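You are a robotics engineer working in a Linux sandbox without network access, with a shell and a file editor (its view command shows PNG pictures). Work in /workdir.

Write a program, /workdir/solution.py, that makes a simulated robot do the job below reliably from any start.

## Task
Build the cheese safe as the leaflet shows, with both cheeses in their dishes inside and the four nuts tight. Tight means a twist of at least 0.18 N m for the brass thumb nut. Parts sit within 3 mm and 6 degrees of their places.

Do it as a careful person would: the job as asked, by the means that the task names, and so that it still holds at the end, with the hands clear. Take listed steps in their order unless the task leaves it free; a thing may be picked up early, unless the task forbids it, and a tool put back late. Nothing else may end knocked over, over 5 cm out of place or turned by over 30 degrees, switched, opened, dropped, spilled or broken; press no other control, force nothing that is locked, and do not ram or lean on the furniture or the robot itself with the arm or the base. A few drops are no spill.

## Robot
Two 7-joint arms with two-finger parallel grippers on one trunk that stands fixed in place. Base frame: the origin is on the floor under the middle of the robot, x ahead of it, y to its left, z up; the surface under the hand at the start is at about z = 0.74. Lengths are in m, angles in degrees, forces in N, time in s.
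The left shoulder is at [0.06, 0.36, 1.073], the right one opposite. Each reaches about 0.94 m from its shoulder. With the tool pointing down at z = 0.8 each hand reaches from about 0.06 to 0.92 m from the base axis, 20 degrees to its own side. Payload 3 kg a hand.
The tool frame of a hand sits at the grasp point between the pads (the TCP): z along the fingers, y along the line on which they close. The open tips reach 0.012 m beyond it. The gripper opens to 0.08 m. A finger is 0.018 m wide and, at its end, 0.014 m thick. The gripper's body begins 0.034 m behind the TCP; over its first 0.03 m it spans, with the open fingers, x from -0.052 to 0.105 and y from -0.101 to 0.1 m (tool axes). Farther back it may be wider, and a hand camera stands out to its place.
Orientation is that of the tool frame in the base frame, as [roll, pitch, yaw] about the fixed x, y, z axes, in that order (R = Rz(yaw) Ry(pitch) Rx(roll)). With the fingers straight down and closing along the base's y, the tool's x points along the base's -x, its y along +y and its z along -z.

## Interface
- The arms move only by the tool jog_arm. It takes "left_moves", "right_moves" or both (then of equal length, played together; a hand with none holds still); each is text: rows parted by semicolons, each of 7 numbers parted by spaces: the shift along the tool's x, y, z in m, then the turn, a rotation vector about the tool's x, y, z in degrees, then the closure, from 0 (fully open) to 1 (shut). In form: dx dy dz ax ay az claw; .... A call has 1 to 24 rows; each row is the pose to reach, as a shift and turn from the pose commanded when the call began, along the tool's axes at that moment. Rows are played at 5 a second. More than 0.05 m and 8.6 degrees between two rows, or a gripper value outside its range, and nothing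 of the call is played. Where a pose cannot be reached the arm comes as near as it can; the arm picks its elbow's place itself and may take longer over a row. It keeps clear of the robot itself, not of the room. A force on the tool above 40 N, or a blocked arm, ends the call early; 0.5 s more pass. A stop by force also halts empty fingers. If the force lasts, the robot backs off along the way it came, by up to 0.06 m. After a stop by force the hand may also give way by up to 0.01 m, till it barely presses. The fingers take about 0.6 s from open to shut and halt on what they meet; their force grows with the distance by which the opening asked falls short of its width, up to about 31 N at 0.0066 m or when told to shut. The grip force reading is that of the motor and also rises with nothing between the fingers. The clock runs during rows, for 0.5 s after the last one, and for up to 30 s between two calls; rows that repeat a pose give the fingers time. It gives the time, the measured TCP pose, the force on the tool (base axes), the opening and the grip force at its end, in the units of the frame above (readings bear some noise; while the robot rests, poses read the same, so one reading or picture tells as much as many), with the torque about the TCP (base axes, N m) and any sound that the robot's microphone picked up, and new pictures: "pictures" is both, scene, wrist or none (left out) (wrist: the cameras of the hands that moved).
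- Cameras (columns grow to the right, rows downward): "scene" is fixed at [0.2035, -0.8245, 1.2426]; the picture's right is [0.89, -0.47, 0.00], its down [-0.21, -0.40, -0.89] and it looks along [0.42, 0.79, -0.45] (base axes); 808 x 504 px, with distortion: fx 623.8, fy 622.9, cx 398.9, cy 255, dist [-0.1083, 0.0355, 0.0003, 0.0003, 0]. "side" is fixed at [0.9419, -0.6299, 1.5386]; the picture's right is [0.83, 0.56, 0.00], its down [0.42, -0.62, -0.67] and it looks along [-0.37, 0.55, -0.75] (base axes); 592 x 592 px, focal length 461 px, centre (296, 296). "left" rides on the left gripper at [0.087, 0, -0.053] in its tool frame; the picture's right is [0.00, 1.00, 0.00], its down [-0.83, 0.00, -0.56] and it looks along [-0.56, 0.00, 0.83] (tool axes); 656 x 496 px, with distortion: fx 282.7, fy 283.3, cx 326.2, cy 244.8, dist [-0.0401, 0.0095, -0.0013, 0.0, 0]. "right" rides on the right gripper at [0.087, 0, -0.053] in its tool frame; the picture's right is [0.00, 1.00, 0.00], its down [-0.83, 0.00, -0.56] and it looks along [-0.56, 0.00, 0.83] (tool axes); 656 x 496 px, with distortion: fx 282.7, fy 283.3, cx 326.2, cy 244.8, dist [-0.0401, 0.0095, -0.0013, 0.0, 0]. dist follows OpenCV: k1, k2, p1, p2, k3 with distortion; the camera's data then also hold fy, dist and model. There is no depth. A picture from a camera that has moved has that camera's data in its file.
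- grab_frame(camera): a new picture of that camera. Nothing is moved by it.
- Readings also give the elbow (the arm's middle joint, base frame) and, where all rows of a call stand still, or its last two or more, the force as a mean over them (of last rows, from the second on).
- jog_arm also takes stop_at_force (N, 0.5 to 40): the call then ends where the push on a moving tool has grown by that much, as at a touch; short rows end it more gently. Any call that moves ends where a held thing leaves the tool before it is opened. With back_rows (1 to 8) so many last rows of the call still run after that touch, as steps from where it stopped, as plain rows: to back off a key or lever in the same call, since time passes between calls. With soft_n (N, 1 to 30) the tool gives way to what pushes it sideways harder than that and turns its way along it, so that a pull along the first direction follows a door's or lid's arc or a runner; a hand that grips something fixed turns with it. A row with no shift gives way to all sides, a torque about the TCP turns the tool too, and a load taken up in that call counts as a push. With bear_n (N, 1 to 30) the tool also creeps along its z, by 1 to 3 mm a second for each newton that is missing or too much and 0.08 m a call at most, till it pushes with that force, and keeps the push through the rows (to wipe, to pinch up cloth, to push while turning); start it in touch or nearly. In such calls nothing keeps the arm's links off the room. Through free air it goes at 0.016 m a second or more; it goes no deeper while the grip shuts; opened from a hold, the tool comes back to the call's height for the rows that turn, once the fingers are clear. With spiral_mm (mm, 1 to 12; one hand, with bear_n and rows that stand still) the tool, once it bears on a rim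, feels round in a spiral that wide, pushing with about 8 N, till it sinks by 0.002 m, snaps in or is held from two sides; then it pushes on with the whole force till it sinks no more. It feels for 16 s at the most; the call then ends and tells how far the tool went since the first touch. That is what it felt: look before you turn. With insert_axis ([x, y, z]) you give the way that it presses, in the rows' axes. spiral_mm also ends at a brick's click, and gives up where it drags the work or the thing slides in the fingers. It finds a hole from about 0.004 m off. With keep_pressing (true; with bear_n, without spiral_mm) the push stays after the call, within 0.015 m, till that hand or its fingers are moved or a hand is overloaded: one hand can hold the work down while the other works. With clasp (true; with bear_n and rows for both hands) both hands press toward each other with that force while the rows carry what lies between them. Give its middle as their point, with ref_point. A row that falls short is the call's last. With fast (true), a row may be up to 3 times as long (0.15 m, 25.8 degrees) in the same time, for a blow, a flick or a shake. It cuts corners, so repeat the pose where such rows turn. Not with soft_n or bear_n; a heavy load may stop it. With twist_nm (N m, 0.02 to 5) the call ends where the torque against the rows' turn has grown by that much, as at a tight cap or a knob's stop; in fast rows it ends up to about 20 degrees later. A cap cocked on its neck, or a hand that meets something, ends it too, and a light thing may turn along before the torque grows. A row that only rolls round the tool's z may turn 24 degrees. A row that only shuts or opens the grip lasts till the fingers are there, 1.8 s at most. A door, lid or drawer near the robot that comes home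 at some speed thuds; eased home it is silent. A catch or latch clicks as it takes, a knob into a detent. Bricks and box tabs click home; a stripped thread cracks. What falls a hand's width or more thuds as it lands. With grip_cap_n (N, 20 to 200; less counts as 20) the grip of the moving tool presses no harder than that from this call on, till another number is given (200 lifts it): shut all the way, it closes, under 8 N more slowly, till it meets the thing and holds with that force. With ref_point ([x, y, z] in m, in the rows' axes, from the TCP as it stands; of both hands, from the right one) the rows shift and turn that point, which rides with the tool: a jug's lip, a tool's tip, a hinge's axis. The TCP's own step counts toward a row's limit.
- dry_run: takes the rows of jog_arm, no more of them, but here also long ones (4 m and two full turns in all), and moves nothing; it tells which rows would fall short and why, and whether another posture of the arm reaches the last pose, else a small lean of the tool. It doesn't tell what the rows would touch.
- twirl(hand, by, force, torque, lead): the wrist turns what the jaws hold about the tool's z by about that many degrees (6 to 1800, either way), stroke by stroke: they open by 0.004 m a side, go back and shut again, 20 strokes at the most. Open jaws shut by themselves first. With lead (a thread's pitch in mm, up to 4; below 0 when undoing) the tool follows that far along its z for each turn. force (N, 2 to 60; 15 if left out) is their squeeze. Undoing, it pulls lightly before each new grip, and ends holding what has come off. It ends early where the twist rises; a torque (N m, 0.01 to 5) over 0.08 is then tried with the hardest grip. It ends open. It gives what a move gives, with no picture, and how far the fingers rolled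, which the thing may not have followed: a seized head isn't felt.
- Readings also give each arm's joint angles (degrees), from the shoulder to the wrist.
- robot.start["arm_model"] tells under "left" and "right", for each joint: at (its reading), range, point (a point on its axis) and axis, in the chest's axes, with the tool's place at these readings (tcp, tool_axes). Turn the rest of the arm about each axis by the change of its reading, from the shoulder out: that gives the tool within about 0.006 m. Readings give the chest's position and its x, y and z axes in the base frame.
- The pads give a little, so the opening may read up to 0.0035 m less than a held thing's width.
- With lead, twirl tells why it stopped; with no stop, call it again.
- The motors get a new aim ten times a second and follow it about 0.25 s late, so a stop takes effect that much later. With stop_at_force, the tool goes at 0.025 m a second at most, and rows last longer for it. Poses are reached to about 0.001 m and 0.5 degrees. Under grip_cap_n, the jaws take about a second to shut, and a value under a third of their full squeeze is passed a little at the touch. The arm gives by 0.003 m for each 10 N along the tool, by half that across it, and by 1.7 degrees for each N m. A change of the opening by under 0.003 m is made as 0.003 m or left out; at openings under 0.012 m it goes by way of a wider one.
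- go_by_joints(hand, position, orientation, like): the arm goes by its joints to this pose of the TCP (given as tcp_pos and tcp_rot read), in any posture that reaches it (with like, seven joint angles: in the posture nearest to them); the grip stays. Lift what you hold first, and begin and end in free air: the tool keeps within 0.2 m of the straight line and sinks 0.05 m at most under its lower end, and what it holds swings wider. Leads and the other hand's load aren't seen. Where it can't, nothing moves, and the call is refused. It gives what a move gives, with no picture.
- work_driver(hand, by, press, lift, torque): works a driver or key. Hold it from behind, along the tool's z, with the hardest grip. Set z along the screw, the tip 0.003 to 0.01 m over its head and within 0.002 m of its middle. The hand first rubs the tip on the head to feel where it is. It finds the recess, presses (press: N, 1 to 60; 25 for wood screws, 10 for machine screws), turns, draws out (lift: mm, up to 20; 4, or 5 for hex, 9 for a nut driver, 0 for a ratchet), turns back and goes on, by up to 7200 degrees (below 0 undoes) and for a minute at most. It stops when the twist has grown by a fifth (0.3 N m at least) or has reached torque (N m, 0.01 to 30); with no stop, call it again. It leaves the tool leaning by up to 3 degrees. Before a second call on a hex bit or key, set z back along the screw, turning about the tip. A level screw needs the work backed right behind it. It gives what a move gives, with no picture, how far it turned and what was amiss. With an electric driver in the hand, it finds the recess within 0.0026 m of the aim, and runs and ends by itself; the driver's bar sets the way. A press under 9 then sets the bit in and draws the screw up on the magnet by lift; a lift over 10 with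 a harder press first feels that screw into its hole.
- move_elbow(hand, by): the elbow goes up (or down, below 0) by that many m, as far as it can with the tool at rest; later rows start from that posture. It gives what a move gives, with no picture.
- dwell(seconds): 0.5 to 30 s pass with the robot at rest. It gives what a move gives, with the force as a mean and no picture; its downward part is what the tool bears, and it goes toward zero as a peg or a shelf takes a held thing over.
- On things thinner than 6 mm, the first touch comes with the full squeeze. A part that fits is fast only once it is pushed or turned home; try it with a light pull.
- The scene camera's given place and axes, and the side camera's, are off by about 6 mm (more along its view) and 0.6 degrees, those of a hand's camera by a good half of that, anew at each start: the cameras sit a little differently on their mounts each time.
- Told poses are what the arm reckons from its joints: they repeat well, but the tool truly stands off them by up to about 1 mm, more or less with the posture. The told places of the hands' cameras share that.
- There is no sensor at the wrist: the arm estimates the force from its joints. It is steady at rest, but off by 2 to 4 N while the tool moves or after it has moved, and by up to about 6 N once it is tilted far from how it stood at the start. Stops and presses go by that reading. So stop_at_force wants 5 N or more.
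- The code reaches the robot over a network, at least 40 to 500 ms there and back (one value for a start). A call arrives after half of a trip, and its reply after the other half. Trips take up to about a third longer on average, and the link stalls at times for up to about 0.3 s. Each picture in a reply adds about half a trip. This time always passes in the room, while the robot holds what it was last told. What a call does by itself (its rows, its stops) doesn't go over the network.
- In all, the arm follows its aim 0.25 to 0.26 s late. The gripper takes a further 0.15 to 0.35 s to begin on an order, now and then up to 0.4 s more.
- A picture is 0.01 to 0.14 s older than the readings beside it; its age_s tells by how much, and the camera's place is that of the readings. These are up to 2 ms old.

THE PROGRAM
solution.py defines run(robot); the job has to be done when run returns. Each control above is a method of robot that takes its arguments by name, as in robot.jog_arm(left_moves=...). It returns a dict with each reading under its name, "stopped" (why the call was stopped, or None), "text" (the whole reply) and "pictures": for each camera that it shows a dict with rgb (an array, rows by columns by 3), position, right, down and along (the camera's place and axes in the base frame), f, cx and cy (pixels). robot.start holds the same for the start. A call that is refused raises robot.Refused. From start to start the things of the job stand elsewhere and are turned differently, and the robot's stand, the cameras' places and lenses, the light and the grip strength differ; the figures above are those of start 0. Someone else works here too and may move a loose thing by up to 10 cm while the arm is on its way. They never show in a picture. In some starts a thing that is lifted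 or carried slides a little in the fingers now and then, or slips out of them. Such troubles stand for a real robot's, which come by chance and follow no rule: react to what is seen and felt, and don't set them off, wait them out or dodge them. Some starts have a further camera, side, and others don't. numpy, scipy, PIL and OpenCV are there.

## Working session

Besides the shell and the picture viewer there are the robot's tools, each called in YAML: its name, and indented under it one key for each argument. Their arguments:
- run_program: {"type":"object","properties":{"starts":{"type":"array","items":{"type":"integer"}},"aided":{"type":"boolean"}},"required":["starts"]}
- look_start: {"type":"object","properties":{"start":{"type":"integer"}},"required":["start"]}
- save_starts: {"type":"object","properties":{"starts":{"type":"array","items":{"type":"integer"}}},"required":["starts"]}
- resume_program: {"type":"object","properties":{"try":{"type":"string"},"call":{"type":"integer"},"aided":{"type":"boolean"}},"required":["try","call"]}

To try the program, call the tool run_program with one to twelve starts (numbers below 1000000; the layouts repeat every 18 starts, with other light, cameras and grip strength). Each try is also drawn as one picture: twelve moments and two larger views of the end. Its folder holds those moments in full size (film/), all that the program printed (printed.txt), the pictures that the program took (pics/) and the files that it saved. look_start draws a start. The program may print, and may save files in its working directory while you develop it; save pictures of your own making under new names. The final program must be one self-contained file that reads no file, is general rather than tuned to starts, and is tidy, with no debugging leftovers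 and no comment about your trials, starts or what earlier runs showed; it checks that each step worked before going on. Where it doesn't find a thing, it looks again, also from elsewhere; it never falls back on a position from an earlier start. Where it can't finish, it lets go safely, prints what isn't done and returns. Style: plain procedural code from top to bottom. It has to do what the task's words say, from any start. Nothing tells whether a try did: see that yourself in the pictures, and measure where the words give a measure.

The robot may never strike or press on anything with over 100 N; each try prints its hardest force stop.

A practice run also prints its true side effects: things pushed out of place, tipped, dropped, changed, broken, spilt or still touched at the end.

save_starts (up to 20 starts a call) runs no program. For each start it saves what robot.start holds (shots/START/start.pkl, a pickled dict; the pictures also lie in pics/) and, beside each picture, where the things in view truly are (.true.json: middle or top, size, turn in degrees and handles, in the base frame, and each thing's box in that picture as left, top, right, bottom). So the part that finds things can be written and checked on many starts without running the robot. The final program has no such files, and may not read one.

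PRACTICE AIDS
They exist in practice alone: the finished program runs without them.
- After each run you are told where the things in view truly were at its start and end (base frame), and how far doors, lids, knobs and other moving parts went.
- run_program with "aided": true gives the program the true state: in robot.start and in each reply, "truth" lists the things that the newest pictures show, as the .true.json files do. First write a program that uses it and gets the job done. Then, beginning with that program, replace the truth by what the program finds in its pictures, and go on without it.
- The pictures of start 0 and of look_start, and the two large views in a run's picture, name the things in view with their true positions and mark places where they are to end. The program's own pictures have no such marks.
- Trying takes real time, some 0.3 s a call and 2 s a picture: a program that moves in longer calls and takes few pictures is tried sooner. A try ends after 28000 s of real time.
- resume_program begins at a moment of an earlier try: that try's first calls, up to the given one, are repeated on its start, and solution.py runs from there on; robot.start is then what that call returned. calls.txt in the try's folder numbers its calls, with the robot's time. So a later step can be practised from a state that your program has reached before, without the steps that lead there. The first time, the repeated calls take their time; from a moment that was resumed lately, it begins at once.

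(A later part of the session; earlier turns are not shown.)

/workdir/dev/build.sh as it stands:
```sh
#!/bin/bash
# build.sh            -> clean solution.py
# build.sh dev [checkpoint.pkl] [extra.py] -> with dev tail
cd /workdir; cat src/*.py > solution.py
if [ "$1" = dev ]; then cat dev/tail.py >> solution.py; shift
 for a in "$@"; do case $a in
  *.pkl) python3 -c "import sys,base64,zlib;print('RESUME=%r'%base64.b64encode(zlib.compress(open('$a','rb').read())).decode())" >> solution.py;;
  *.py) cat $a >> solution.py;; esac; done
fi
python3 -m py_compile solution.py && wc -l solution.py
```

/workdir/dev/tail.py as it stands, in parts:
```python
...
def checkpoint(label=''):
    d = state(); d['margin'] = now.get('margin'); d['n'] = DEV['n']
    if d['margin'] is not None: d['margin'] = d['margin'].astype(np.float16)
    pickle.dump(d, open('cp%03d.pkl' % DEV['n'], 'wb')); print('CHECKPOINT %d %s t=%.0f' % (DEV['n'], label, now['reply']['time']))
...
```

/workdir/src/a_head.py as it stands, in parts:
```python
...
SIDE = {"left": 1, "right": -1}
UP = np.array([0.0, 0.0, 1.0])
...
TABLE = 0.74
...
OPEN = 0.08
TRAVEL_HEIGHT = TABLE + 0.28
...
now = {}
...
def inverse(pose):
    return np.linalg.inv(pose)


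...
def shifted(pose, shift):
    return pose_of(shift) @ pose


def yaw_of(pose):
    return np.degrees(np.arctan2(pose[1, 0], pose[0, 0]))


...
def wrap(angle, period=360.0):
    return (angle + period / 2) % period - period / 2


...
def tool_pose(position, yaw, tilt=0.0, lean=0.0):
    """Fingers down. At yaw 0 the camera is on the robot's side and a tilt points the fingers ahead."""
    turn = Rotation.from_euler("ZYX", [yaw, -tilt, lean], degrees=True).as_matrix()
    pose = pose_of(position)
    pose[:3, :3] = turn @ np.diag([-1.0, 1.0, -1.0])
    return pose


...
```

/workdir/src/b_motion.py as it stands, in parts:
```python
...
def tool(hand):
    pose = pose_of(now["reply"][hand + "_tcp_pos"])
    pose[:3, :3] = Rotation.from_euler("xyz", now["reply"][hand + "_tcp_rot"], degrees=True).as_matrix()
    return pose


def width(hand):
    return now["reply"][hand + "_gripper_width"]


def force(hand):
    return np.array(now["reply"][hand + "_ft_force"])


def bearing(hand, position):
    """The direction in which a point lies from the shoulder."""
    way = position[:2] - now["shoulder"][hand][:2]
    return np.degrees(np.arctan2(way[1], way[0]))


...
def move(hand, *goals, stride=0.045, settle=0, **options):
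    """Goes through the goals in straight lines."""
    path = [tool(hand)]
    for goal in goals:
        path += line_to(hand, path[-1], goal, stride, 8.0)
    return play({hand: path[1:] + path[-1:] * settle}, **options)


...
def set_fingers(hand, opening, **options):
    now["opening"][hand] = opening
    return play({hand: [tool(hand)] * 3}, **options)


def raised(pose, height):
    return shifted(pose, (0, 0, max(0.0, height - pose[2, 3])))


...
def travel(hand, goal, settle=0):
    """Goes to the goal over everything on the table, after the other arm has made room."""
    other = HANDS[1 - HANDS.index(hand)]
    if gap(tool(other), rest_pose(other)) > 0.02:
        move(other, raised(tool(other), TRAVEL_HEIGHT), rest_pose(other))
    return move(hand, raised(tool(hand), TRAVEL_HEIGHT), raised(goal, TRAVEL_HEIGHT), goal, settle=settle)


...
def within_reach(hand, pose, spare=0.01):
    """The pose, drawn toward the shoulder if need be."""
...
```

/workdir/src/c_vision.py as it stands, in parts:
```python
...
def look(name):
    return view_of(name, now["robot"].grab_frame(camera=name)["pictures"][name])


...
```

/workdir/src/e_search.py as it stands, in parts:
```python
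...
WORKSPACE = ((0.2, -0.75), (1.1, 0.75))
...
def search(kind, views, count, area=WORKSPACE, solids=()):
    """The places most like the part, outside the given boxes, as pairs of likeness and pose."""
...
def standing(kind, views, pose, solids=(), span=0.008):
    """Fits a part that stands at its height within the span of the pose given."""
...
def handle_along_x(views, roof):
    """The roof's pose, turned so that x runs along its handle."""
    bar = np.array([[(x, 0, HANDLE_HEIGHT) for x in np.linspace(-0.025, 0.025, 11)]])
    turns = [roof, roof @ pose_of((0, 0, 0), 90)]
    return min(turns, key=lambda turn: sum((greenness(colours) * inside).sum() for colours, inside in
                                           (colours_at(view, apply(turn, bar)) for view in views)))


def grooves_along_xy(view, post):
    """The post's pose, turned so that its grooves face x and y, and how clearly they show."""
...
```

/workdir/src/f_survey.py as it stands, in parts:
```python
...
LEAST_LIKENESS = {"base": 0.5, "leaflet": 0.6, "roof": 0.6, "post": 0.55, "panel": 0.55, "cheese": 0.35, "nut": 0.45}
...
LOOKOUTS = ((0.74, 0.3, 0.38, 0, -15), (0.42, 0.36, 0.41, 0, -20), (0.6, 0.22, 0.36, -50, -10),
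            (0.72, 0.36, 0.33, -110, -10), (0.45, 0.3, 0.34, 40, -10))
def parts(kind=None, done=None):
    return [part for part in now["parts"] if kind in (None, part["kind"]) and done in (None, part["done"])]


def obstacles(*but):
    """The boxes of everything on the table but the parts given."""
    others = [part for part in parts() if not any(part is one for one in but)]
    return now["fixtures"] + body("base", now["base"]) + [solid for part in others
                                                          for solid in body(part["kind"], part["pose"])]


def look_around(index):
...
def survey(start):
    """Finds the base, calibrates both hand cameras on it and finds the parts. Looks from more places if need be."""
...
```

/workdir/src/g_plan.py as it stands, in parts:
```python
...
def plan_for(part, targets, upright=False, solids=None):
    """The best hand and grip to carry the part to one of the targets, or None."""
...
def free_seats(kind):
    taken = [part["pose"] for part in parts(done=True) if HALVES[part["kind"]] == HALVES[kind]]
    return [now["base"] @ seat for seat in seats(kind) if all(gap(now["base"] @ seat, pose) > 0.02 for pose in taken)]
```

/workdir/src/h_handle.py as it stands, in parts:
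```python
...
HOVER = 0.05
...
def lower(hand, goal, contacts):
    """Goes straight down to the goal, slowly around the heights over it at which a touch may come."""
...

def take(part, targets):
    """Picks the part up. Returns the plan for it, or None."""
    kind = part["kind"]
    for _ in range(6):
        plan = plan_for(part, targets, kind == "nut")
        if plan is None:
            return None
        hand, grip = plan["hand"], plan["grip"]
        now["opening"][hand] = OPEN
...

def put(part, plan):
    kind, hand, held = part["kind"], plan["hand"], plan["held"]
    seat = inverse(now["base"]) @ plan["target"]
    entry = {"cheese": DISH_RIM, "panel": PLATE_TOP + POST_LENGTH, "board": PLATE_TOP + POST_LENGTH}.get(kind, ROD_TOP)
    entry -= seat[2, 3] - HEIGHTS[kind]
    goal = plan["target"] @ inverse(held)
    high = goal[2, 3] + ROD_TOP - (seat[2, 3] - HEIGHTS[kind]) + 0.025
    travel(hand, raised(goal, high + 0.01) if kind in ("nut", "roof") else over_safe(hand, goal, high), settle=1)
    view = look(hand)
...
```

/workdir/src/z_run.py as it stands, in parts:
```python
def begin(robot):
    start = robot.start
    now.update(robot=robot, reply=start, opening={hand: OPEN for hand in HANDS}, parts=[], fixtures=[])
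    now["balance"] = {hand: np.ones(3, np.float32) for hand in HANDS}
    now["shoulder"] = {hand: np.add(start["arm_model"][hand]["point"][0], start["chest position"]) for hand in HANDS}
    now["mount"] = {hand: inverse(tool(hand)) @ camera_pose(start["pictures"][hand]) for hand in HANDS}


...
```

View /workdir/dev/v.png

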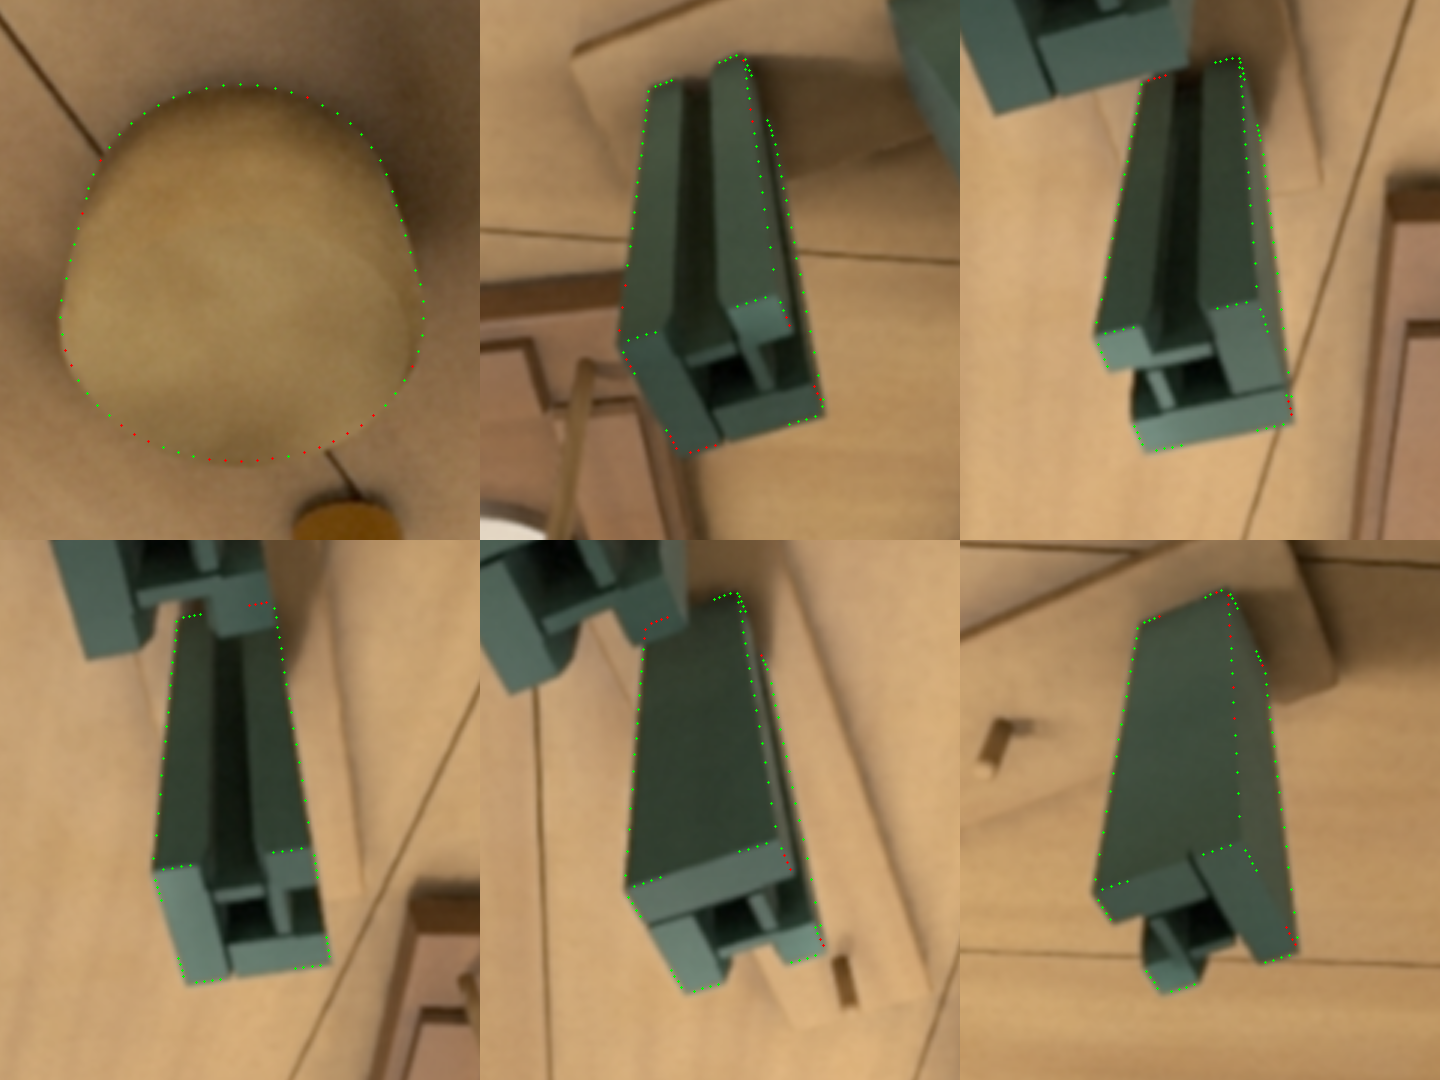

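```bash
cd /workdir && cat > dev/ed.py <<'E'
def sub(p,a,b):
    p='/workdir/src/'+p; s=open(p).read(); assert s.count(a)==1,(p,a,s.count(a)); open(p,'w').write(s.replace(a,b))
def cut(p,a,b,new):
    """replaces from the start of a up to (not including) b; b None = to the end"""
    p='/workdir/src/'+p; s=open(p).read(); i=s.index(a); j=len(s) if b is None else s.index(b,i+1); open(p,'w').write(s[:i]+new+s[j:])
E
python3 - <<'E'
exec(open('/workdir/dev/ed.py').read())
cut('h_handle.py','def take(','def put(','''def find_again(part, hand):
    """Looks for a part that has left its place, first from over that place and then from the lookouts."""
    kind, centre, views = part["kind"], part["pose"][:3, 3], []
    now["opening"][hand] = OPEN
    for turn in (0, -80):
        goal = tool_pose((*centre[:2], TABLE + 0.32), bearing(hand, centre) + turn * SIDE[hand])
        travel(hand, within_reach(hand, goal), settle=1)
        views.append(look(hand))
    area = centre[:2] - 0.32, centre[:2] + 0.32
    for index in range(len(LOOKOUTS)):
        for score, pose in search(kind, views, 2, area, obstacles(part)):
            pose, share = standing(kind, views, pose, obstacles(part))
            print("again", score, share, pose[:3, 3] * 1000)
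            if score > LEAST_LIKENESS[kind] and share > 0.4:
                part["pose"] = handle_along_x(views, pose) if kind == "roof" else pose
                return True
        views, area = views + look_around(index), WORKSPACE
    return False


def take(part, targets):
    """Picks the part up. Returns the plan for it, or None."""
    kind = part["kind"]
    for _ in range(8):
        plan = plan_for(part, targets, kind == "nut")
        if plan is None:
            return None
        hand, grip = plan["hand"], plan["grip"]
        now["opening"][hand] = OPEN
        travel(hand, shifted(part["pose"] @ grip["pose"], HOVER * UP), settle=1)
        view = look(hand)
        pose, share = standing(kind, [view], part["pose"], obstacles(part))
        if share < 0.5:
            if not find_again(part, hand):
                return None
            continue
        if kind == "post":
            pose, clearness = grooves_along_xy(view, pose)
            print("grooves", clearness)
        turned = abs(wrap(yaw_of(pose) - yaw_of(part["pose"])))
        part["pose"] = pose
        if turned > 20:
            continue
        goal = pose @ grip["pose"]
        now["opening"][hand] = grip["opening"]
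        move(hand, shifted(goal, 0.025 * UP), settle=2)
        if not lower(hand, goal, ()):
            continue
        set_fingers(hand, 0.0, grip_cap_n=20 if kind == "cheese" else 200)
        print("width", width(hand), grip["width"], force(hand))
        plan["held"] = inverse(grip["pose"])
        if (abs(width(hand) - grip["width"]) < 0.004 and move(hand, shifted(goal, 0.03 * UP), stride=0.01)
                and move(hand, within_reach(hand, raised(goal, TRAVEL_HEIGHT)))):
            return plan
        set_fingers(hand, grip["opening"])
        move(hand, raised(tool(hand), goal[2, 3] + HOVER))
    return None


''')
E
cat > dev/e1.py <<'E'
def _run(robot):
    begin(robot); print(survey(robot.start))
    for kind in ("cheese", "post", "board", "panel", "roof"):
        for part in parts(kind):
            plan = take(part, free_seats(kind))
            if plan is None: print('NO PLAN'); return
            put(part, plan)
    checkpoint()
E
dev/build.sh dev dev/e1.py
```

```text
1198 solution.py
```

run_program:
  starts: [2,8,11]

```text
start 2: the program ran to its end; ended at 435 s after 237 calls; force stops 0; side effects: none; picture: runs/009_start2/film.png
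truly, at the start (base frame, m): cheese safe base middle [0.615, 0.044, 0.813], turned 102.0 degrees; corner post middle [0.369, 0.293, 0.802], turned -64.0 degrees; corner post middle [0.394, 0.241, 0.802], turned -64.0 degrees; corner post middle [0.42, 0.189, 0.802], turned 26.0 degrees; corner post middle [0.445, 0.137, 0.802], turned 116.0 degrees; gauze panel middle [0.596, 0.336, 0.798], turned -92.0 degrees; gauze panel middle [0.644, 0.335, 0.798], turned -92.0 degrees; gauze panel middle [0.692, 0.334, 0.798], turned -92.0 degrees; back board middle [0.74, 0.332, 0.798], turned -92.0 degrees; small cured cheese middle [0.417, -0.386, 0.759], turned -117.0 degrees; small cured cheese middle [0.475, -0.266, 0.759], turned 64.0 degrees; cheese safe roof middle [0.675, -0.363, 0.758], turned -21.0 degrees; brass thumb nut middle [0.497, -0.174, 0.748], turned 18.0 degrees; brass thumb nut middle [0.659, -0.198, 0.748], turned 68.0 degrees; brass thumb nut middle [0.731, -0.154, 0.748], turned 32.0 degrees; brass thumb nut middle [0.669, -0.141, 0.748], turned 165.0 degrees
truly, at the end (base frame, m): cheese safe base middle [0.615, 0.044, 0.813], turned 102.0 degrees; corner post middle [0.679, 0.141, 0.812], turned -168.0 degrees; corner post middle [0.518, 0.108, 0.812], turned -78.0 degrees; corner post middle [0.551, -0.053, 0.812], turned 12.0 degrees; corner post middle [0.712, -0.02, 0.812], turned 102.0 degrees; gauze panel middle [0.632, -0.036, 0.814], turned -169.0 degrees; gauze panel middle [0.6, 0.124, 0.814], turned 12.0 degrees; gauze panel middle [0.695, 0.06, 0.814], turned -78.0 degrees; back board middle [0.535, 0.028, 0.814], turned -78.0 degrees; small cured cheese middle [0.622, 0.011, 0.783], turned -60.0 degrees; small cured cheese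 middle [0.609, 0.075, 0.783], turned 109.0 degrees; cheese safe roof middle [0.593, -0.373, 0.758], turned -17.0 degrees; brass thumb nut middle [0.497, -0.174, 0.748], turned 18.0 degrees; brass thumb nut middle [0.659, -0.198, 0.748], turned 68.0 degrees; brass thumb nut middle [0.731, -0.154, 0.748], turned 32.0 degrees; brass thumb nut middle [0.669, -0.141, 0.748], turned 165.0 degrees
 0.006 [-0.2  0.6  2.1]
  plan left 180 0 1.6
   [164] fit in_hand/outline share 0.99 d [ 0.45 -0.6  -0.15] rot [-0.05 -0.22  0.1 ]
   [164] fit find_safe/safe_outline share 0.75 d [-0.35 -0.51  0.58] rot [0.   0.   0.07]
panel put True [ 0.89 -0.39  0.07] [-1.4 -0.7  3.8]
   [171] fit find_safe/safe_outline share 0.76 d [-0.18  0.14  1.18] rot [ 0.    0.   -0.08]
   [171] fit put/panel_outline share 0.90 d [ 0.   -0.48 -1.67] rot [0.   0.   0.06]
panel sits 0.9019607843137255 [ 0.   -0.48 -1.67] 0.059315947474076876
CHECKPOINT 171 take panel t=312
   [173] fit standing/panel_outline share 0.74 d [0.67 0.14 0.  ] rot [0.   0.   0.13]
width 0.0056 0.006 [ 0.4 -0.1  0.3]
  plan left 180 0 0.8
   [180] fit in_hand/outline share 0.67 d [-0.68 -0.47  0.24] rot [-0.04  0.79 -0.07]
   [180] fit find_safe/safe_outline share 0.78 d [ 1.11 -0.57  1.33] rot [ 0.    0.   -0.13]
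panel put True [-0.26 -0.3  -0.56] [0.1 0.8 2.7]
   [187] fit find_safe/safe_outline share 0.72 d [-0.11 -0.    1.49] rot [ 0.    0.   -0.02]
   [187] fit put/panel_outline share 0.81 d [-0.   -0.6  -1.11] rot [ 0.  0. -0.]
panel sits 0.8118811881188119 [-0.   -0.6  -1.11] -0.00240446034941024
CHECKPOINT 187 take roof t=340
   [191] fit standing/roof_outline share 0.00 d [0. 0. 0.] rot [0. 0. 0.]
again 0.9418981075286865 0.5814814814814815 [ 593.31 -372.65  748.  ]
   [197] fit standing/roof_outline share 0.40 d [-2.68  0.68  0.  ] rot [ 0.    0.   -0.04]
again 0.9410028457641602 0.5340909090909091 [ 593.59 -372.9   748.  ]
   [203] fit standing/roof_outline share 0.41 d [-2.73  0.99  0.  ] rot [ 0.    0.   -0.08]
again 0.94162917137146 0.6022727272727273 [ 593.   -372.82  748.  ]
   [209] fit standing/roof_outline share 0.40 d [-2.03 -0.02  0.  ] rot [ 0.    0.   -0.16]
again 0.9389870166778564 0.5653409090909091 [ 593.76 -372.53  748.  ]
   [215] fit standing/roof_outline share 0.42 d [-2.59  1.16  0.  ] rot [ 0.    0.   -0.11]
again 0.9422763586044312 0.59375 [ 592.97 -372.69  748.  ]
   [221] fit standing/roof_outline share 0.41 d [-1.71 -0.7   0.  ] rot [ 0.    0.   -0.14]
again 0.9396671056747437 0.5539772727272727 [ 593.34 -372.55  748.  ]
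   [227] fit standing/roof_outline share 0.40 d [-2.29 -0.27  0.  ] rot [0.   0.   0.86]
again 0.9422336220741272 0.6193181818181818 [ 593.4  -373.01  748.  ]
   [233] fit standing/roof_outline share 0.40 d [-2.38 -0.25  0.  ] rot [0.   0.   0.78]
again 0.940787136554718 0.6931818181818182 [ 593.37 -372.7   748.  ]
NO PLAN
END t=435 calls 237 views 67

start 8: the program ran to its end; ended at 381 s after 213 calls; force stops 1, the hardest at 57 N; side effects: none; picture: runs/009_start8/film.png
truly, at the start (base frame, m): cheese safe base middle [0.411, 0.037, 0.813], turned 110.0 degrees; corner post middle [0.442, 0.409, 0.802], turned -90.0 degrees; corner post middle [0.442, 0.351, 0.802], turned -90.0 degrees; corner post middle [0.441, 0.293, 0.802], turned 0.0 degrees; corner post middle [0.441, 0.235, 0.802], turned 90.0 degrees; gauze panel middle [0.633, 0.308, 0.798], turned -118.0 degrees; gauze panel middle [0.676, 0.286, 0.798], turned -118.0 degrees; gauze panel middle [0.718, 0.264, 0.798], turned -118.0 degrees; back board middle [0.761, 0.242, 0.798], turned -118.0 degrees; small cured cheese middle [0.684, 0.071, 0.759], turned -109.0 degrees; small cured cheese middle [0.467, -0.361, 0.759], turned 70.0 degrees; cheese safe roof middle [0.659, -0.282, 0.758], turned -100.0 degrees; brass thumb nut middle [0.64, -0.449, 0.748], turned 22.0 degrees; brass thumb nut middle [0.358, -0.157, 0.748], turned -41.0 degrees; brass thumb nut middle [0.728, -0.126, 0.748], turned -31.0 degrees; brass thumb nut middle [0.635, -0.027, 0.748], turned -93.0 degrees
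truly, at the end (base frame, m): cheese safe base middle [0.411, 0.038, 0.813], turned 110.0 degrees; corner post middle [0.306, 0.086, 0.812], turned -69.0 degrees; corner post middle [0.46, 0.143, 0.812], turned -164.0 degrees; corner post middle [0.363, -0.068, 0.812], turned 21.0 degrees; corner post middle [0.517, -0.011, 0.812], turned 111.0 degrees; gauze panel middle [0.335, 0.009, 0.814], turned -70.0 degrees; gauze panel middle [0.44, -0.039, 0.814], turned -160.0 degrees; gauze panel middle [0.383, 0.115, 0.814], turned -159.0 degrees; back board middle [0.504, 0.073, 0.769], turned -10.0 degrees; small cured cheese middle [0.399, 0.068, 0.783], turned -119.0 degrees; small cured cheese middle [0.422, 0.005, 0.783], turned 121.0 degrees; cheese safe roof middle [0.412, 0.037, 0.88], turned -69.0 degrees; brass thumb nut middle [0.64, -0.449, 0.748], turned 22.0 degrees; brass thumb nut middle [0.358, -0.157, 0.748], turned -41.0 degrees; brass thumb nut middle [0.728, -0.126, 0.748], turned -31.0 degrees; brass thumb nut middle [0.635, -0.027, 0.748], turned -93.0 degrees
-0.1  0.6]
   [158] fit find_safe/safe_outline share 0.59 d [-0.01 -0.25  0.65] rot [0.   0.   0.01]
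   [158] fit put/panel_outline share 0.96 d [ 0.    0.32 -1.52] rot [ 0.    0.   -0.14]
panel sits 0.9615384615384616 [ 0.    0.32 -1.52] -0.13902028553751042
CHECKPOINT 158 take panel t=287
   [160] fit standing/panel_outline share 0.75 d [0.09 0.5  0.  ] rot [ 0.   0.  -0.6]
width 0.0055 0.006 [1.5 0.3 0.5]
  plan left 180 0 1.6
   [167] fit in_hand/outline share 0.96 d [-0.57  0.01 -0.36] rot [ 0.43 -0.19 -0.44]
   [167] fit find_safe/safe_outline share 0.42 d [-0.55 -0.41  1.33] rot [ 0.  0. -0.]
panel put True [ 0.28 -0.09 -0.87] [1.5 0.7 3.3]
   [174] fit find_safe/safe_outline share 0.57 d [ 0.34 -0.51  1.14] rot [ 0.    0.   -0.34]
   [174] fit put/panel_outline share 0.87 d [-0.    0.48 -1.32] rot [0.   0.   0.37]
panel sits 0.8725490196078431 [-0.    0.48 -1.32] 0.37328076565558804
CHECKPOINT 174 take panel t=315
   [176] fit standing/panel_outline share 0.76 d [ 0.24 -0.11  0.  ] rot [ 0.   0.  -0.1]
width 0.0055 0.006 [ 0.5  0.7 -0.2]
  plan left 180 0 0.7
   [183] fit in_hand/outline share 0.96 d [-0.31  0.04 -0.15] rot [ 0.28  0.1  -0.41]
   [183] fit find_safe/safe_outline share 0.57 d [-0.27  0.25  1.13] rot [0. 0. 0.]
panel put True [ 0.14  0.3  -0.48] [ 0.2 -0.6  1.4]
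   [190] fit find_safe/safe_outline share 0.57 d [-0.09 -0.    1.03] rot [0. 0. 0.]
   [190] fit put/panel_outline share 0.77 d [-0.   -0.09 -0.46] rot [ 0.    0.   -0.03]
panel sits 0.7745098039215687 [-0.   -0.09 -0.46] -0.02584103980255743
CHECKPOINT 190 take roof t=341
   [194] fit standing/roof_outline share 0.34 d [-1.06  0.56  0.  ] rot [0.  0.  0.7]
again 0.9369262456893921 0.6285714285714286 [ 658.95 -282.99  748.  ]
   [200] fit standing/roof_outline share 0.50 d [2.37 0.18 0.  ] rot [0.   0.   0.84]
width 0.0159 0.016 [-1.9  1.6  2.1]
  plan right 0 0 0.6
   [207] fit in_hand/outline share 0.91 d [ 3.04  0.   -2.66] rot [-0.22  0.05  0.21]
   [209] jog_arm STOPPED: stopped in row 15 (right hand): the force on the tool changed by as much as was asked; the commanded pose now lies on the row's line, as far along as the tool got
roof put False [-0.44  0.48  2.63] [-0.8  0.5 -0.5]
   [213] fit find_safe/safe_outline share 0.29 d [-0.2   3.81  0.  ] rot [0.   0.   0.98]
   [213] fit put/roof_outline share 0.87 d [-0.69 -0.11  1.65] rot [0.   0.   0.15]
roof sits 0.8693181818181818 [-0.69 -0.11  1.65] 0.15054332503510898
CHECKPOINT 213  t=380
END t=380 calls 213 views 51

start 11: the program ran to its end; ended at 398 s after 211 calls; force stops 0; side effects: none; picture: runs/009_start11/film.png
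truly, at the start (base frame, m): cheese safe base middle [0.486, 0.017, 0.813], turned -108.0 degrees; corner post middle [0.421, 0.378, 0.802], turned -63.0 degrees; corner post middle [0.447, 0.327, 0.802], turned -63.0 degrees; corner post middle [0.474, 0.275, 0.802], turned 27.0 degrees; corner post middle [0.5, 0.224, 0.802], turned 117.0 degrees; gauze panel middle [0.659, 0.272, 0.798], turned -98.0 degrees; gauze panel middle [0.707, 0.265, 0.798], turned -98.0 degrees; gauze panel middle [0.754, 0.258, 0.798], turned -98.0 degrees; back board middle [0.802, 0.251, 0.798], turned -98.0 degrees; small cured cheese middle [0.8, 0.033, 0.759], turned 5.0 degrees; small cured cheese middle [0.486, -0.249, 0.759], turned 84.0 degrees; cheese safe roof middle [0.672, -0.357, 0.758], turned -88.0 degrees; brass thumb nut middle [0.418, -0.178, 0.748], turned -75.0 degrees; brass thumb nut middle [0.682, -0.146, 0.748], turned 121.0 degrees; brass thumb nut middle [0.688, 0.048, 0.748], turned 117.0 degrees; brass thumb nut middle [0.721, -0.086, 0.748], turned 118.0 degrees
truly, at the end (base frame, m): cheese safe base middle [0.486, 0.017, 0.813], turned -108.0 degrees; corner post middle [0.434, 0.121, 0.812], turned -109.0 degrees; corner post middle [0.4, 0.206, 0.752], turned -75.0 degrees; corner post middle [0.381, -0.035, 0.812], turned -18.0 degrees; corner post middle [0.589, 0.069, 0.812], turned 162.0 degrees; gauze panel middle [0.459, -0.06, 0.814], turned -18.0 degrees; gauze panel middle [0.512, 0.094, 0.814], turned -18.0 degrees; gauze panel middle [0.563, -0.009, 0.814], turned -108.0 degrees; back board middle [0.408, 0.042, 0.814], turned -108.0 degrees; small cured cheese middle [0.477, -0.013, 0.783], turned -74.0 degrees; small cured cheese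 middle [0.497, 0.048, 0.783], turned 96.0 degrees; cheese safe roof middle [0.485, 0.013, 0.905], turned -108.0 degrees; brass thumb nut middle [0.418, -0.178, 0.748], turned -75.0 degrees; brass thumb nut middle [0.682, -0.146, 0.748], turned 121.0 degrees; brass thumb nut middle [0.688, 0.048, 0.748], turned 117.0 degrees; brass thumb nut middle [0.721, -0.086, 0.748], turned 118.0 degrees
 -0.07]
panel put True [ 0.11  0.05 -0.52] [1.5 1.  1.7]
   [157] fit find_safe/safe_outline share 0.62 d [-0.49  0.24  0.43] rot [ 0.    0.   -0.03]
   [157] fit put/panel_outline share 0.69 d [ 0.   -0.27 -0.73] rot [0.   0.   0.07]
panel sits 0.6923076923076923 [ 0.   -0.27 -0.73] 0.07392884751416766
CHECKPOINT 157 take panel t=303
   [159] fit standing/panel_outline share 0.86 d [-0.31  0.68  0.  ] rot [ 0.    0.   -0.07]
width 0.0054 0.006 [1.4 1.1 2.2]
  plan left 180 0 1.5
   [166] fit in_hand/outline share 0.96 d [-0.28 -0.01  0.18] rot [ 0.06 -0.08  0.25]
   [166] fit find_safe/safe_outline share 0.62 d [-0.04 -0.5   0.48] rot [0.   0.   0.12]
panel put True [ 0.31 -0.18 -0.76] [0.1 0.5 2.2]
   [173] fit find_safe/safe_outline share 0.54 d [-0.26 -0.22  0.66] rot [0.   0.   0.01]
   [173] fit put/panel_outline share 0.94 d [ 0.   -0.21 -1.74] rot [0.  0.  0.4]
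panel sits 0.9411764705882353 [ 0.   -0.21 -1.74] 0.40124683231833264
CHECKPOINT 173 take panel t=332
   [175] fit standing/panel_outline share 0.80 d [0.29 0.61 0.  ] rot [ 0.    0.   -0.14]
width 0.0054 0.006 [1.5 1.6 1.6]
  plan left 180 0 0.8
   [182] fit in_hand/outline share 0.98 d [-0.96  0.09  0.49] rot [0.03 0.03 0.15]
   [182] fit find_safe/safe_outline share 0.58 d [0.61 0.21 0.45] rot [ 0.    0.   -0.01]
panel put True [-0.43  0.84 -0.64] [2.  0.6 1.5]
   [189] fit find_safe/safe_outline share 0.54 d [-0.67 -0.01  0.36] rot [ 0.  0. -0.]
   [189] fit put/panel_outline share 0.70 d [ 0.   -0.22 -0.7 ] rot [0.   0.   0.27]
panel sits 0.7029702970297029 [ 0.   -0.22 -0.7 ] 0.2700873724391407
CHECKPOINT 189 take roof t=361
   [192] fit standing/roof_outline share 0.40 d [2.03 0.93 0.  ] rot [0.   0.   0.89]
again 0.9421603083610535 0.5284090909090909 [ 671.46 -357.39  748.  ]
   [198] fit standing/roof_outline share 0.54 d [ 2.7  -1.16  0.  ] rot [ 0.    0.   -0.11]
width 0.0158 0.016 [-0.6  1.2  0.9]
  plan right 0 0 0.5
   [205] fit in_hand/outline share 0.80 d [ 3.04 -0.1  -3.41] rot [-0.18 -0.2   0.21]
   [207] jog_arm STOPPED: stopped in row 4 (right hand): the force on the tool changed by as much as was asked; the commanded pose now lies on the row's line, as far along as the tool got
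roof put False [ 0.32  0.01 28.56] [-0.4  1.7 -2.5]
   [211] fit find_safe/safe_outline share 0.00 d [0. 0. 0.] rot [ 0.  0. -0.]
   [211] fit put/roof_outline share 0.00 d [0. 0. 0.] rot [0. 0. 0.]
roof sits 0.0 [0. 0. 0.] -4.642071002102896e-16
CHECKPOINT 211  t=398
END t=398 calls 211 views 49
```

```bash
cd /workdir && for s in 2 8 11; do echo == $s; grep -v " fit " runs/009_start$s/printed.txt | cut -c1-150 | grep -v "^again\|CHECK"; done | head -190
```

```text
== 2
True
width 0.0536 0.055 [ 1.4  0.1 -0.3]
  plan right 45 0 0.9
cheese put True [ 0.54 -0.7   1.8 ] [ 0.2 -1.7  4.2]
cheese sits 0.7166666666666667 [-2.71 -1.43 -0.13] -1.1712802354700944e-15
width 0.0536 0.055 [ 0.  -0.1 -1.3]
  plan right 60 0 1.1
cheese put True [ 0.27 -0.37  1.35] [-1.9 -1.9  4. ]
cheese sits 0.8360655737704918 [-0.17 -0.51 -1.29] -2.4518108855725633e-15
grooves 1.1940396
width 0.0236 0.024 [0.8 1.  0.8]
  plan left 180 0 2.4
post put True [ 0.68 -0.04  0.68] [-0.9  0.2  5.2]
post sits 0.8775510204081632 [-0.89 -0.08  0.18] 0.054209192372415914
grooves 1.3188852
grooves 1.3952094
width 0.0236 0.024 [ 1.4 -1.3  1.1]
  plan left 0 0 2.3
post put True [ 0.48 -0.3   0.86] [-0.5  0.4  6.1]
post sits 0.826530612244898 [-0.59  0.61 -0.07] 0.26248000216419515
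grooves 1.221352
grooves 1.1860052
width 0.0236 0.024 [ 0.2 -0.9  0.5]
  plan left 270 0 2.5
post put True [ 0.28 -0.17  0.51] [ 0.7 -1.5  5.9]
post sits 0.8163265306122449 [-0.77 -0.69  0.08] -0.189363478525509
grooves 0.21189979
grooves 0.30671507
width 0.0236 0.024 [1.2 0.2 1.4]
  plan left 90 0 2.5
post put True [ 0.4  -0.35  0.68] [-1.   0.3  5.2]
post sits 0.7346938775510204 [-0.62  0.13 -0.04] -0.8503398621070983
width 0.0056 0.006 [0.4 0.6 0.4]
  plan left 180 0 1.4
board put True [ 0.32 -0.16 -0.12] [-0.1  0.1  0.6]
board sits 0.8365384615384616 [-0.    0.57 -1.69] 0.1445098468964176
width 0.0056 0.006 [0.9 0.1 0.3]
  plan left 180 0 1.4
panel put True [-0.52 -0.83 -0.89] [ 0.7 -0.4  0.5]
panel sits 0.9903846153846154 [ 0.   -0.26 -2.31] 0.022092799523070628
width 0.0056 0.006 [-0.2  0.6  2.1]
  plan left 180 0 1.6
panel put True [ 0.89 -0.39  0.07] [-1.4 -0.7  3.8]
panel sits 0.9019607843137255 [ 0.   -0.48 -1.67] 0.059315947474076876
width 0.0056 0.006 [ 0.4 -0.1  0.3]
  plan left 180 0 0.8
panel put True [-0.26 -0.3  -0.56] [0.1 0.8 2.7]
panel sits 0.8118811881188119 [-0.   -0.6  -1.11] -0.00240446034941024
NO PLAN
END t=435 calls 237 views 67
== 8
True
width 0.0534 0.055 [0.1 1.4 1.7]
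  plan right 60 0 0.9
   [39] jog_arm STOPPED: stopped in row 9 (right hand): the force on the tool changed by as much as was asked; the commanded pose now lies on the row'
cheese put False [ 0.25 -0.2   2.1 ] [-1.8  0.   2.7]
cheese sits 0.7 [-2.13 -1.75  0.23] 1.2741850761912245e-15
width 0.0536 0.055 [1.5 0.3 0.3]
  plan left 300 0 0.9
cheese put True [-0.62  0.21  1.53] [0.7 3.1 6.4]
cheese sits 0.48333333333333334 [-2.04  2.12  0.03] -4.01199888117271e-16
grooves 0.82534
width 0.0237 0.024 [-0.5  0.5  1.4]
  plan left 0 0 2.3
   [71] jog_arm STOPPED: stopped in row 14 (left hand): the force on the tool changed by as much as was asked; the commanded pose now lies on the row'
post put False [ 0.82 -0.05  0.85] [-0.4  1.5  0.1]
post sits 0.8571428571428571 [ 0.45  0.02 -0.16] -0.19686597841307504
grooves 1.4358695
width 0.0237 0.024 [ 0.5 -0.5 -0.5]
  plan left 0 0 2.6
post put True [-0.01 -0.31  0.51] [0.2 0.  2.3]
post sits 0.9081632653061225 [ 0.08 -0.5   0.32] 0.02201631741247457
grooves 0.87142
grooves 1.0276482
width 0.0237 0.024 [-0.7 -0.9  0.2]
  plan left 270 0 2.6
post put True [ 0.05 -0.52 -0.17] [ 1.1 -0.5  1.4]
post sits 0.8163265306122449 [-0.47 -0.46 -0.2 ] -0.6292995963572987
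grooves 0.52204096
grooves 0.9241111
width 0.0237 0.024 [-0.8 -1.  -1.4]
  plan left 180 0 2.3
post put True [ 0.7  -0.63  0.28] [ 1.9 -1.7  2. ]
post sits 0.7959183673469388 [-0.16 -0.86  0.17] 0.5309322580483063
width 0.0055 0.006 [ 0.1  1.3 -0.9]
  plan left 180 0 1.5
   [138] jog_arm STOPPED: stopped in row 7 (left hand): the force on the tool changed by as much as was asked; the commanded pose now lies on the row'
board put False [ 1.32  1.09 94.56] [-2.   4.4  1.9]
   [140] jog_arm STOPPED: stopped in row 5 (left hand): the force on the tool passed its limit at 57 N (the readings are from after the stop); the com
board sits 0.2912621359223301 [-0.03 -1.62  0.56] -1.136764548816136
width 0.0055 0.006 [ 1.4 -0.5 -1.1]
  plan left 180 0 1.5
panel put True [ 1.2  -0.69 -0.99] [-0.2 -0.1  0.6]
panel sits 0.9615384615384616 [ 0.    0.32 -1.52] -0.13902028553751042
width 0.0055 0.006 [1.5 0.3 0.5]
  plan left 180 0 1.6
panel put True [ 0.28 -0.09 -0.87] [1.5 0.7 3.3]
panel sits 0.8725490196078431 [-0.    0.48 -1.32] 0.37328076565558804
width 0.0055 0.006 [ 0.5  0.7 -0.2]
  plan left 180 0 0.7
panel put True [ 0.14  0.3  -0.48] [ 0.2 -0.6  1.4]
panel sits 0.7745098039215687 [-0.   -0.09 -0.46] -0.02584103980255743
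width 0.0159 0.016 [-1.9  1.6  2.1]
  plan right 0 0 0.6
   [209] jog_arm STOPPED: stopped in row 15 (right hand): the force on the tool changed by as much as was asked; the commanded pose now lies on the ro
roof put False [-0.44  0.48  2.63] [-0.8  0.5 -0.5]
roof sits 0.8693181818181818 [-0.69 -0.11  1.65] 0.15054332503510898
END t=380 calls 213 views 51
== 11
True
width 0.0536 0.055 [ 0.1 -0.6  0.8]
  plan left 330 12 2.8
cheese put True [0.74 0.09 0.52] [0.5 2.7 4.3]
cheese sits 0.7222222222222222 [-0.74  1.07 -0.33] 6.3552222221203985e-16
width 0.0534 0.055 [-1.   2.6 -0.3]
  plan right 60 0 1.0
cheese put True [0.39 0.29 1.67] [-0.5  0.5  3.1]
cheese sits 0.7741935483870968 [ 0.7   0.21 -0.68] -8.502998171227781e-16
grooves 1.0452653
width 0.0237 0.024 [1.  1.6 2. ]
  plan left 180 0 2.3
post put True [0.57 0.1  0.3 ] [3.7 0.3 2.4]
post sits 0.7653061224489796 [-0.5  -0.15 -0.22] 0.08107118471306218
grooves 0.86706525
grooves 0.85068274
width 0.0237 0.024 [ 0.7 -0.1  0.9]
  plan left 0 0 2.3
   [85] jog_arm STOPPED: stopped in row 15 (left hand): the force on the tool changed by as much as was asked; the commanded pose now lies on the row'
post put False [ 0.03 -0.46  0.53] [ 0.8 -0.2  2. ]
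post sits 0.7959183673469388 [-0.15 -0.1   0.04] 1.172531560574748
grooves 1.0818704
grooves 1.0598516
width 0.0237 0.024 [ 1.3 -0.1  2.9]
  plan left 270 0 2.4
   [103] jog_arm STOPPED: stopped in row 14 (left hand): the force on the tool changed by as much as was asked; the commanded pose now lies on the row
post put False [ 0.17 -0.28  0.51] [-0.3 -1.2  1.5]
post sits 0.7857142857142857 [-0.91 -0.09  0.06] -0.12701629340404413
grooves 0.29078296
grooves 0.61914754
width 0.0237 0.024 [1.  0.7 1.8]
  plan left 270 0 3.3
   [117] jog_arm STOPPED: stopped in row 8 (left hand): the held thing left the tool; the commanded pose is now the measured one
   [121] jog_arm STOPPED: stopped in row 4 (left hand): the force on the tool changed by as much as was asked; the commanded pose now lies on the row'
post put False [ 0.25 -0.88 42.13] [0.9 1.  1.1]
post sits 0.19387755102040816 [-3.24  1.14  0.21] 0.9973975370473741
width 0.0054 0.006 [-0.1 -0.6  3.3]
  plan left 180 0 1.4
   [137] jog_arm STOPPED: stopped in row 8 (left hand): the force on the tool changed by as much as was asked; the commanded pose now lies on the row'
board put False [0.28 0.82 1.82] [1.4 1.7 1.6]
board sits 0.875 [ 0.    0.38 -1.14] -0.0683814684946543
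width 0.0054 0.006 [-0.4  1.8  1.3]
  plan left 180 0 1.4
panel put True [ 0.11  0.05 -0.52] [1.5 1.  1.7]
panel sits 0.6923076923076923 [ 0.   -0.27 -0.73] 0.07392884751416766
width 0.0054 0.006 [1.4 1.1 2.2]
  plan left 180 0 1.5
panel put True [ 0.31 -0.18 -0.76] [0.1 0.5 2.2]
panel sits 0.9411764705882353 [ 0.   -0.21 -1.74] 0.40124683231833264
width 0.0054 0.006 [1.5 1.6 1.6]
  plan left 180 0 0.8
panel put True [-0.43  0.84 -0.64] [2.  0.6 1.5]
panel sits 0.7029702970297029 [ 0.   -0.22 -0.7 ] 0.2700873724391407
width 0.0158 0.016 [-0.6  1.2  0.9]
  plan right 0 0 0.5
   [207] jog_arm STOPPED: stopped in row 4 (right hand): the force on the tool changed by as much as was asked; the commanded pose now lies on the row
roof put False [ 0.32  0.01 28.56] [-0.4  1.7 -2.5]
roof sits 0.0 [0. 0. 0.] -4.642071002102896e-16
END t=398 calls 211 views 49
```

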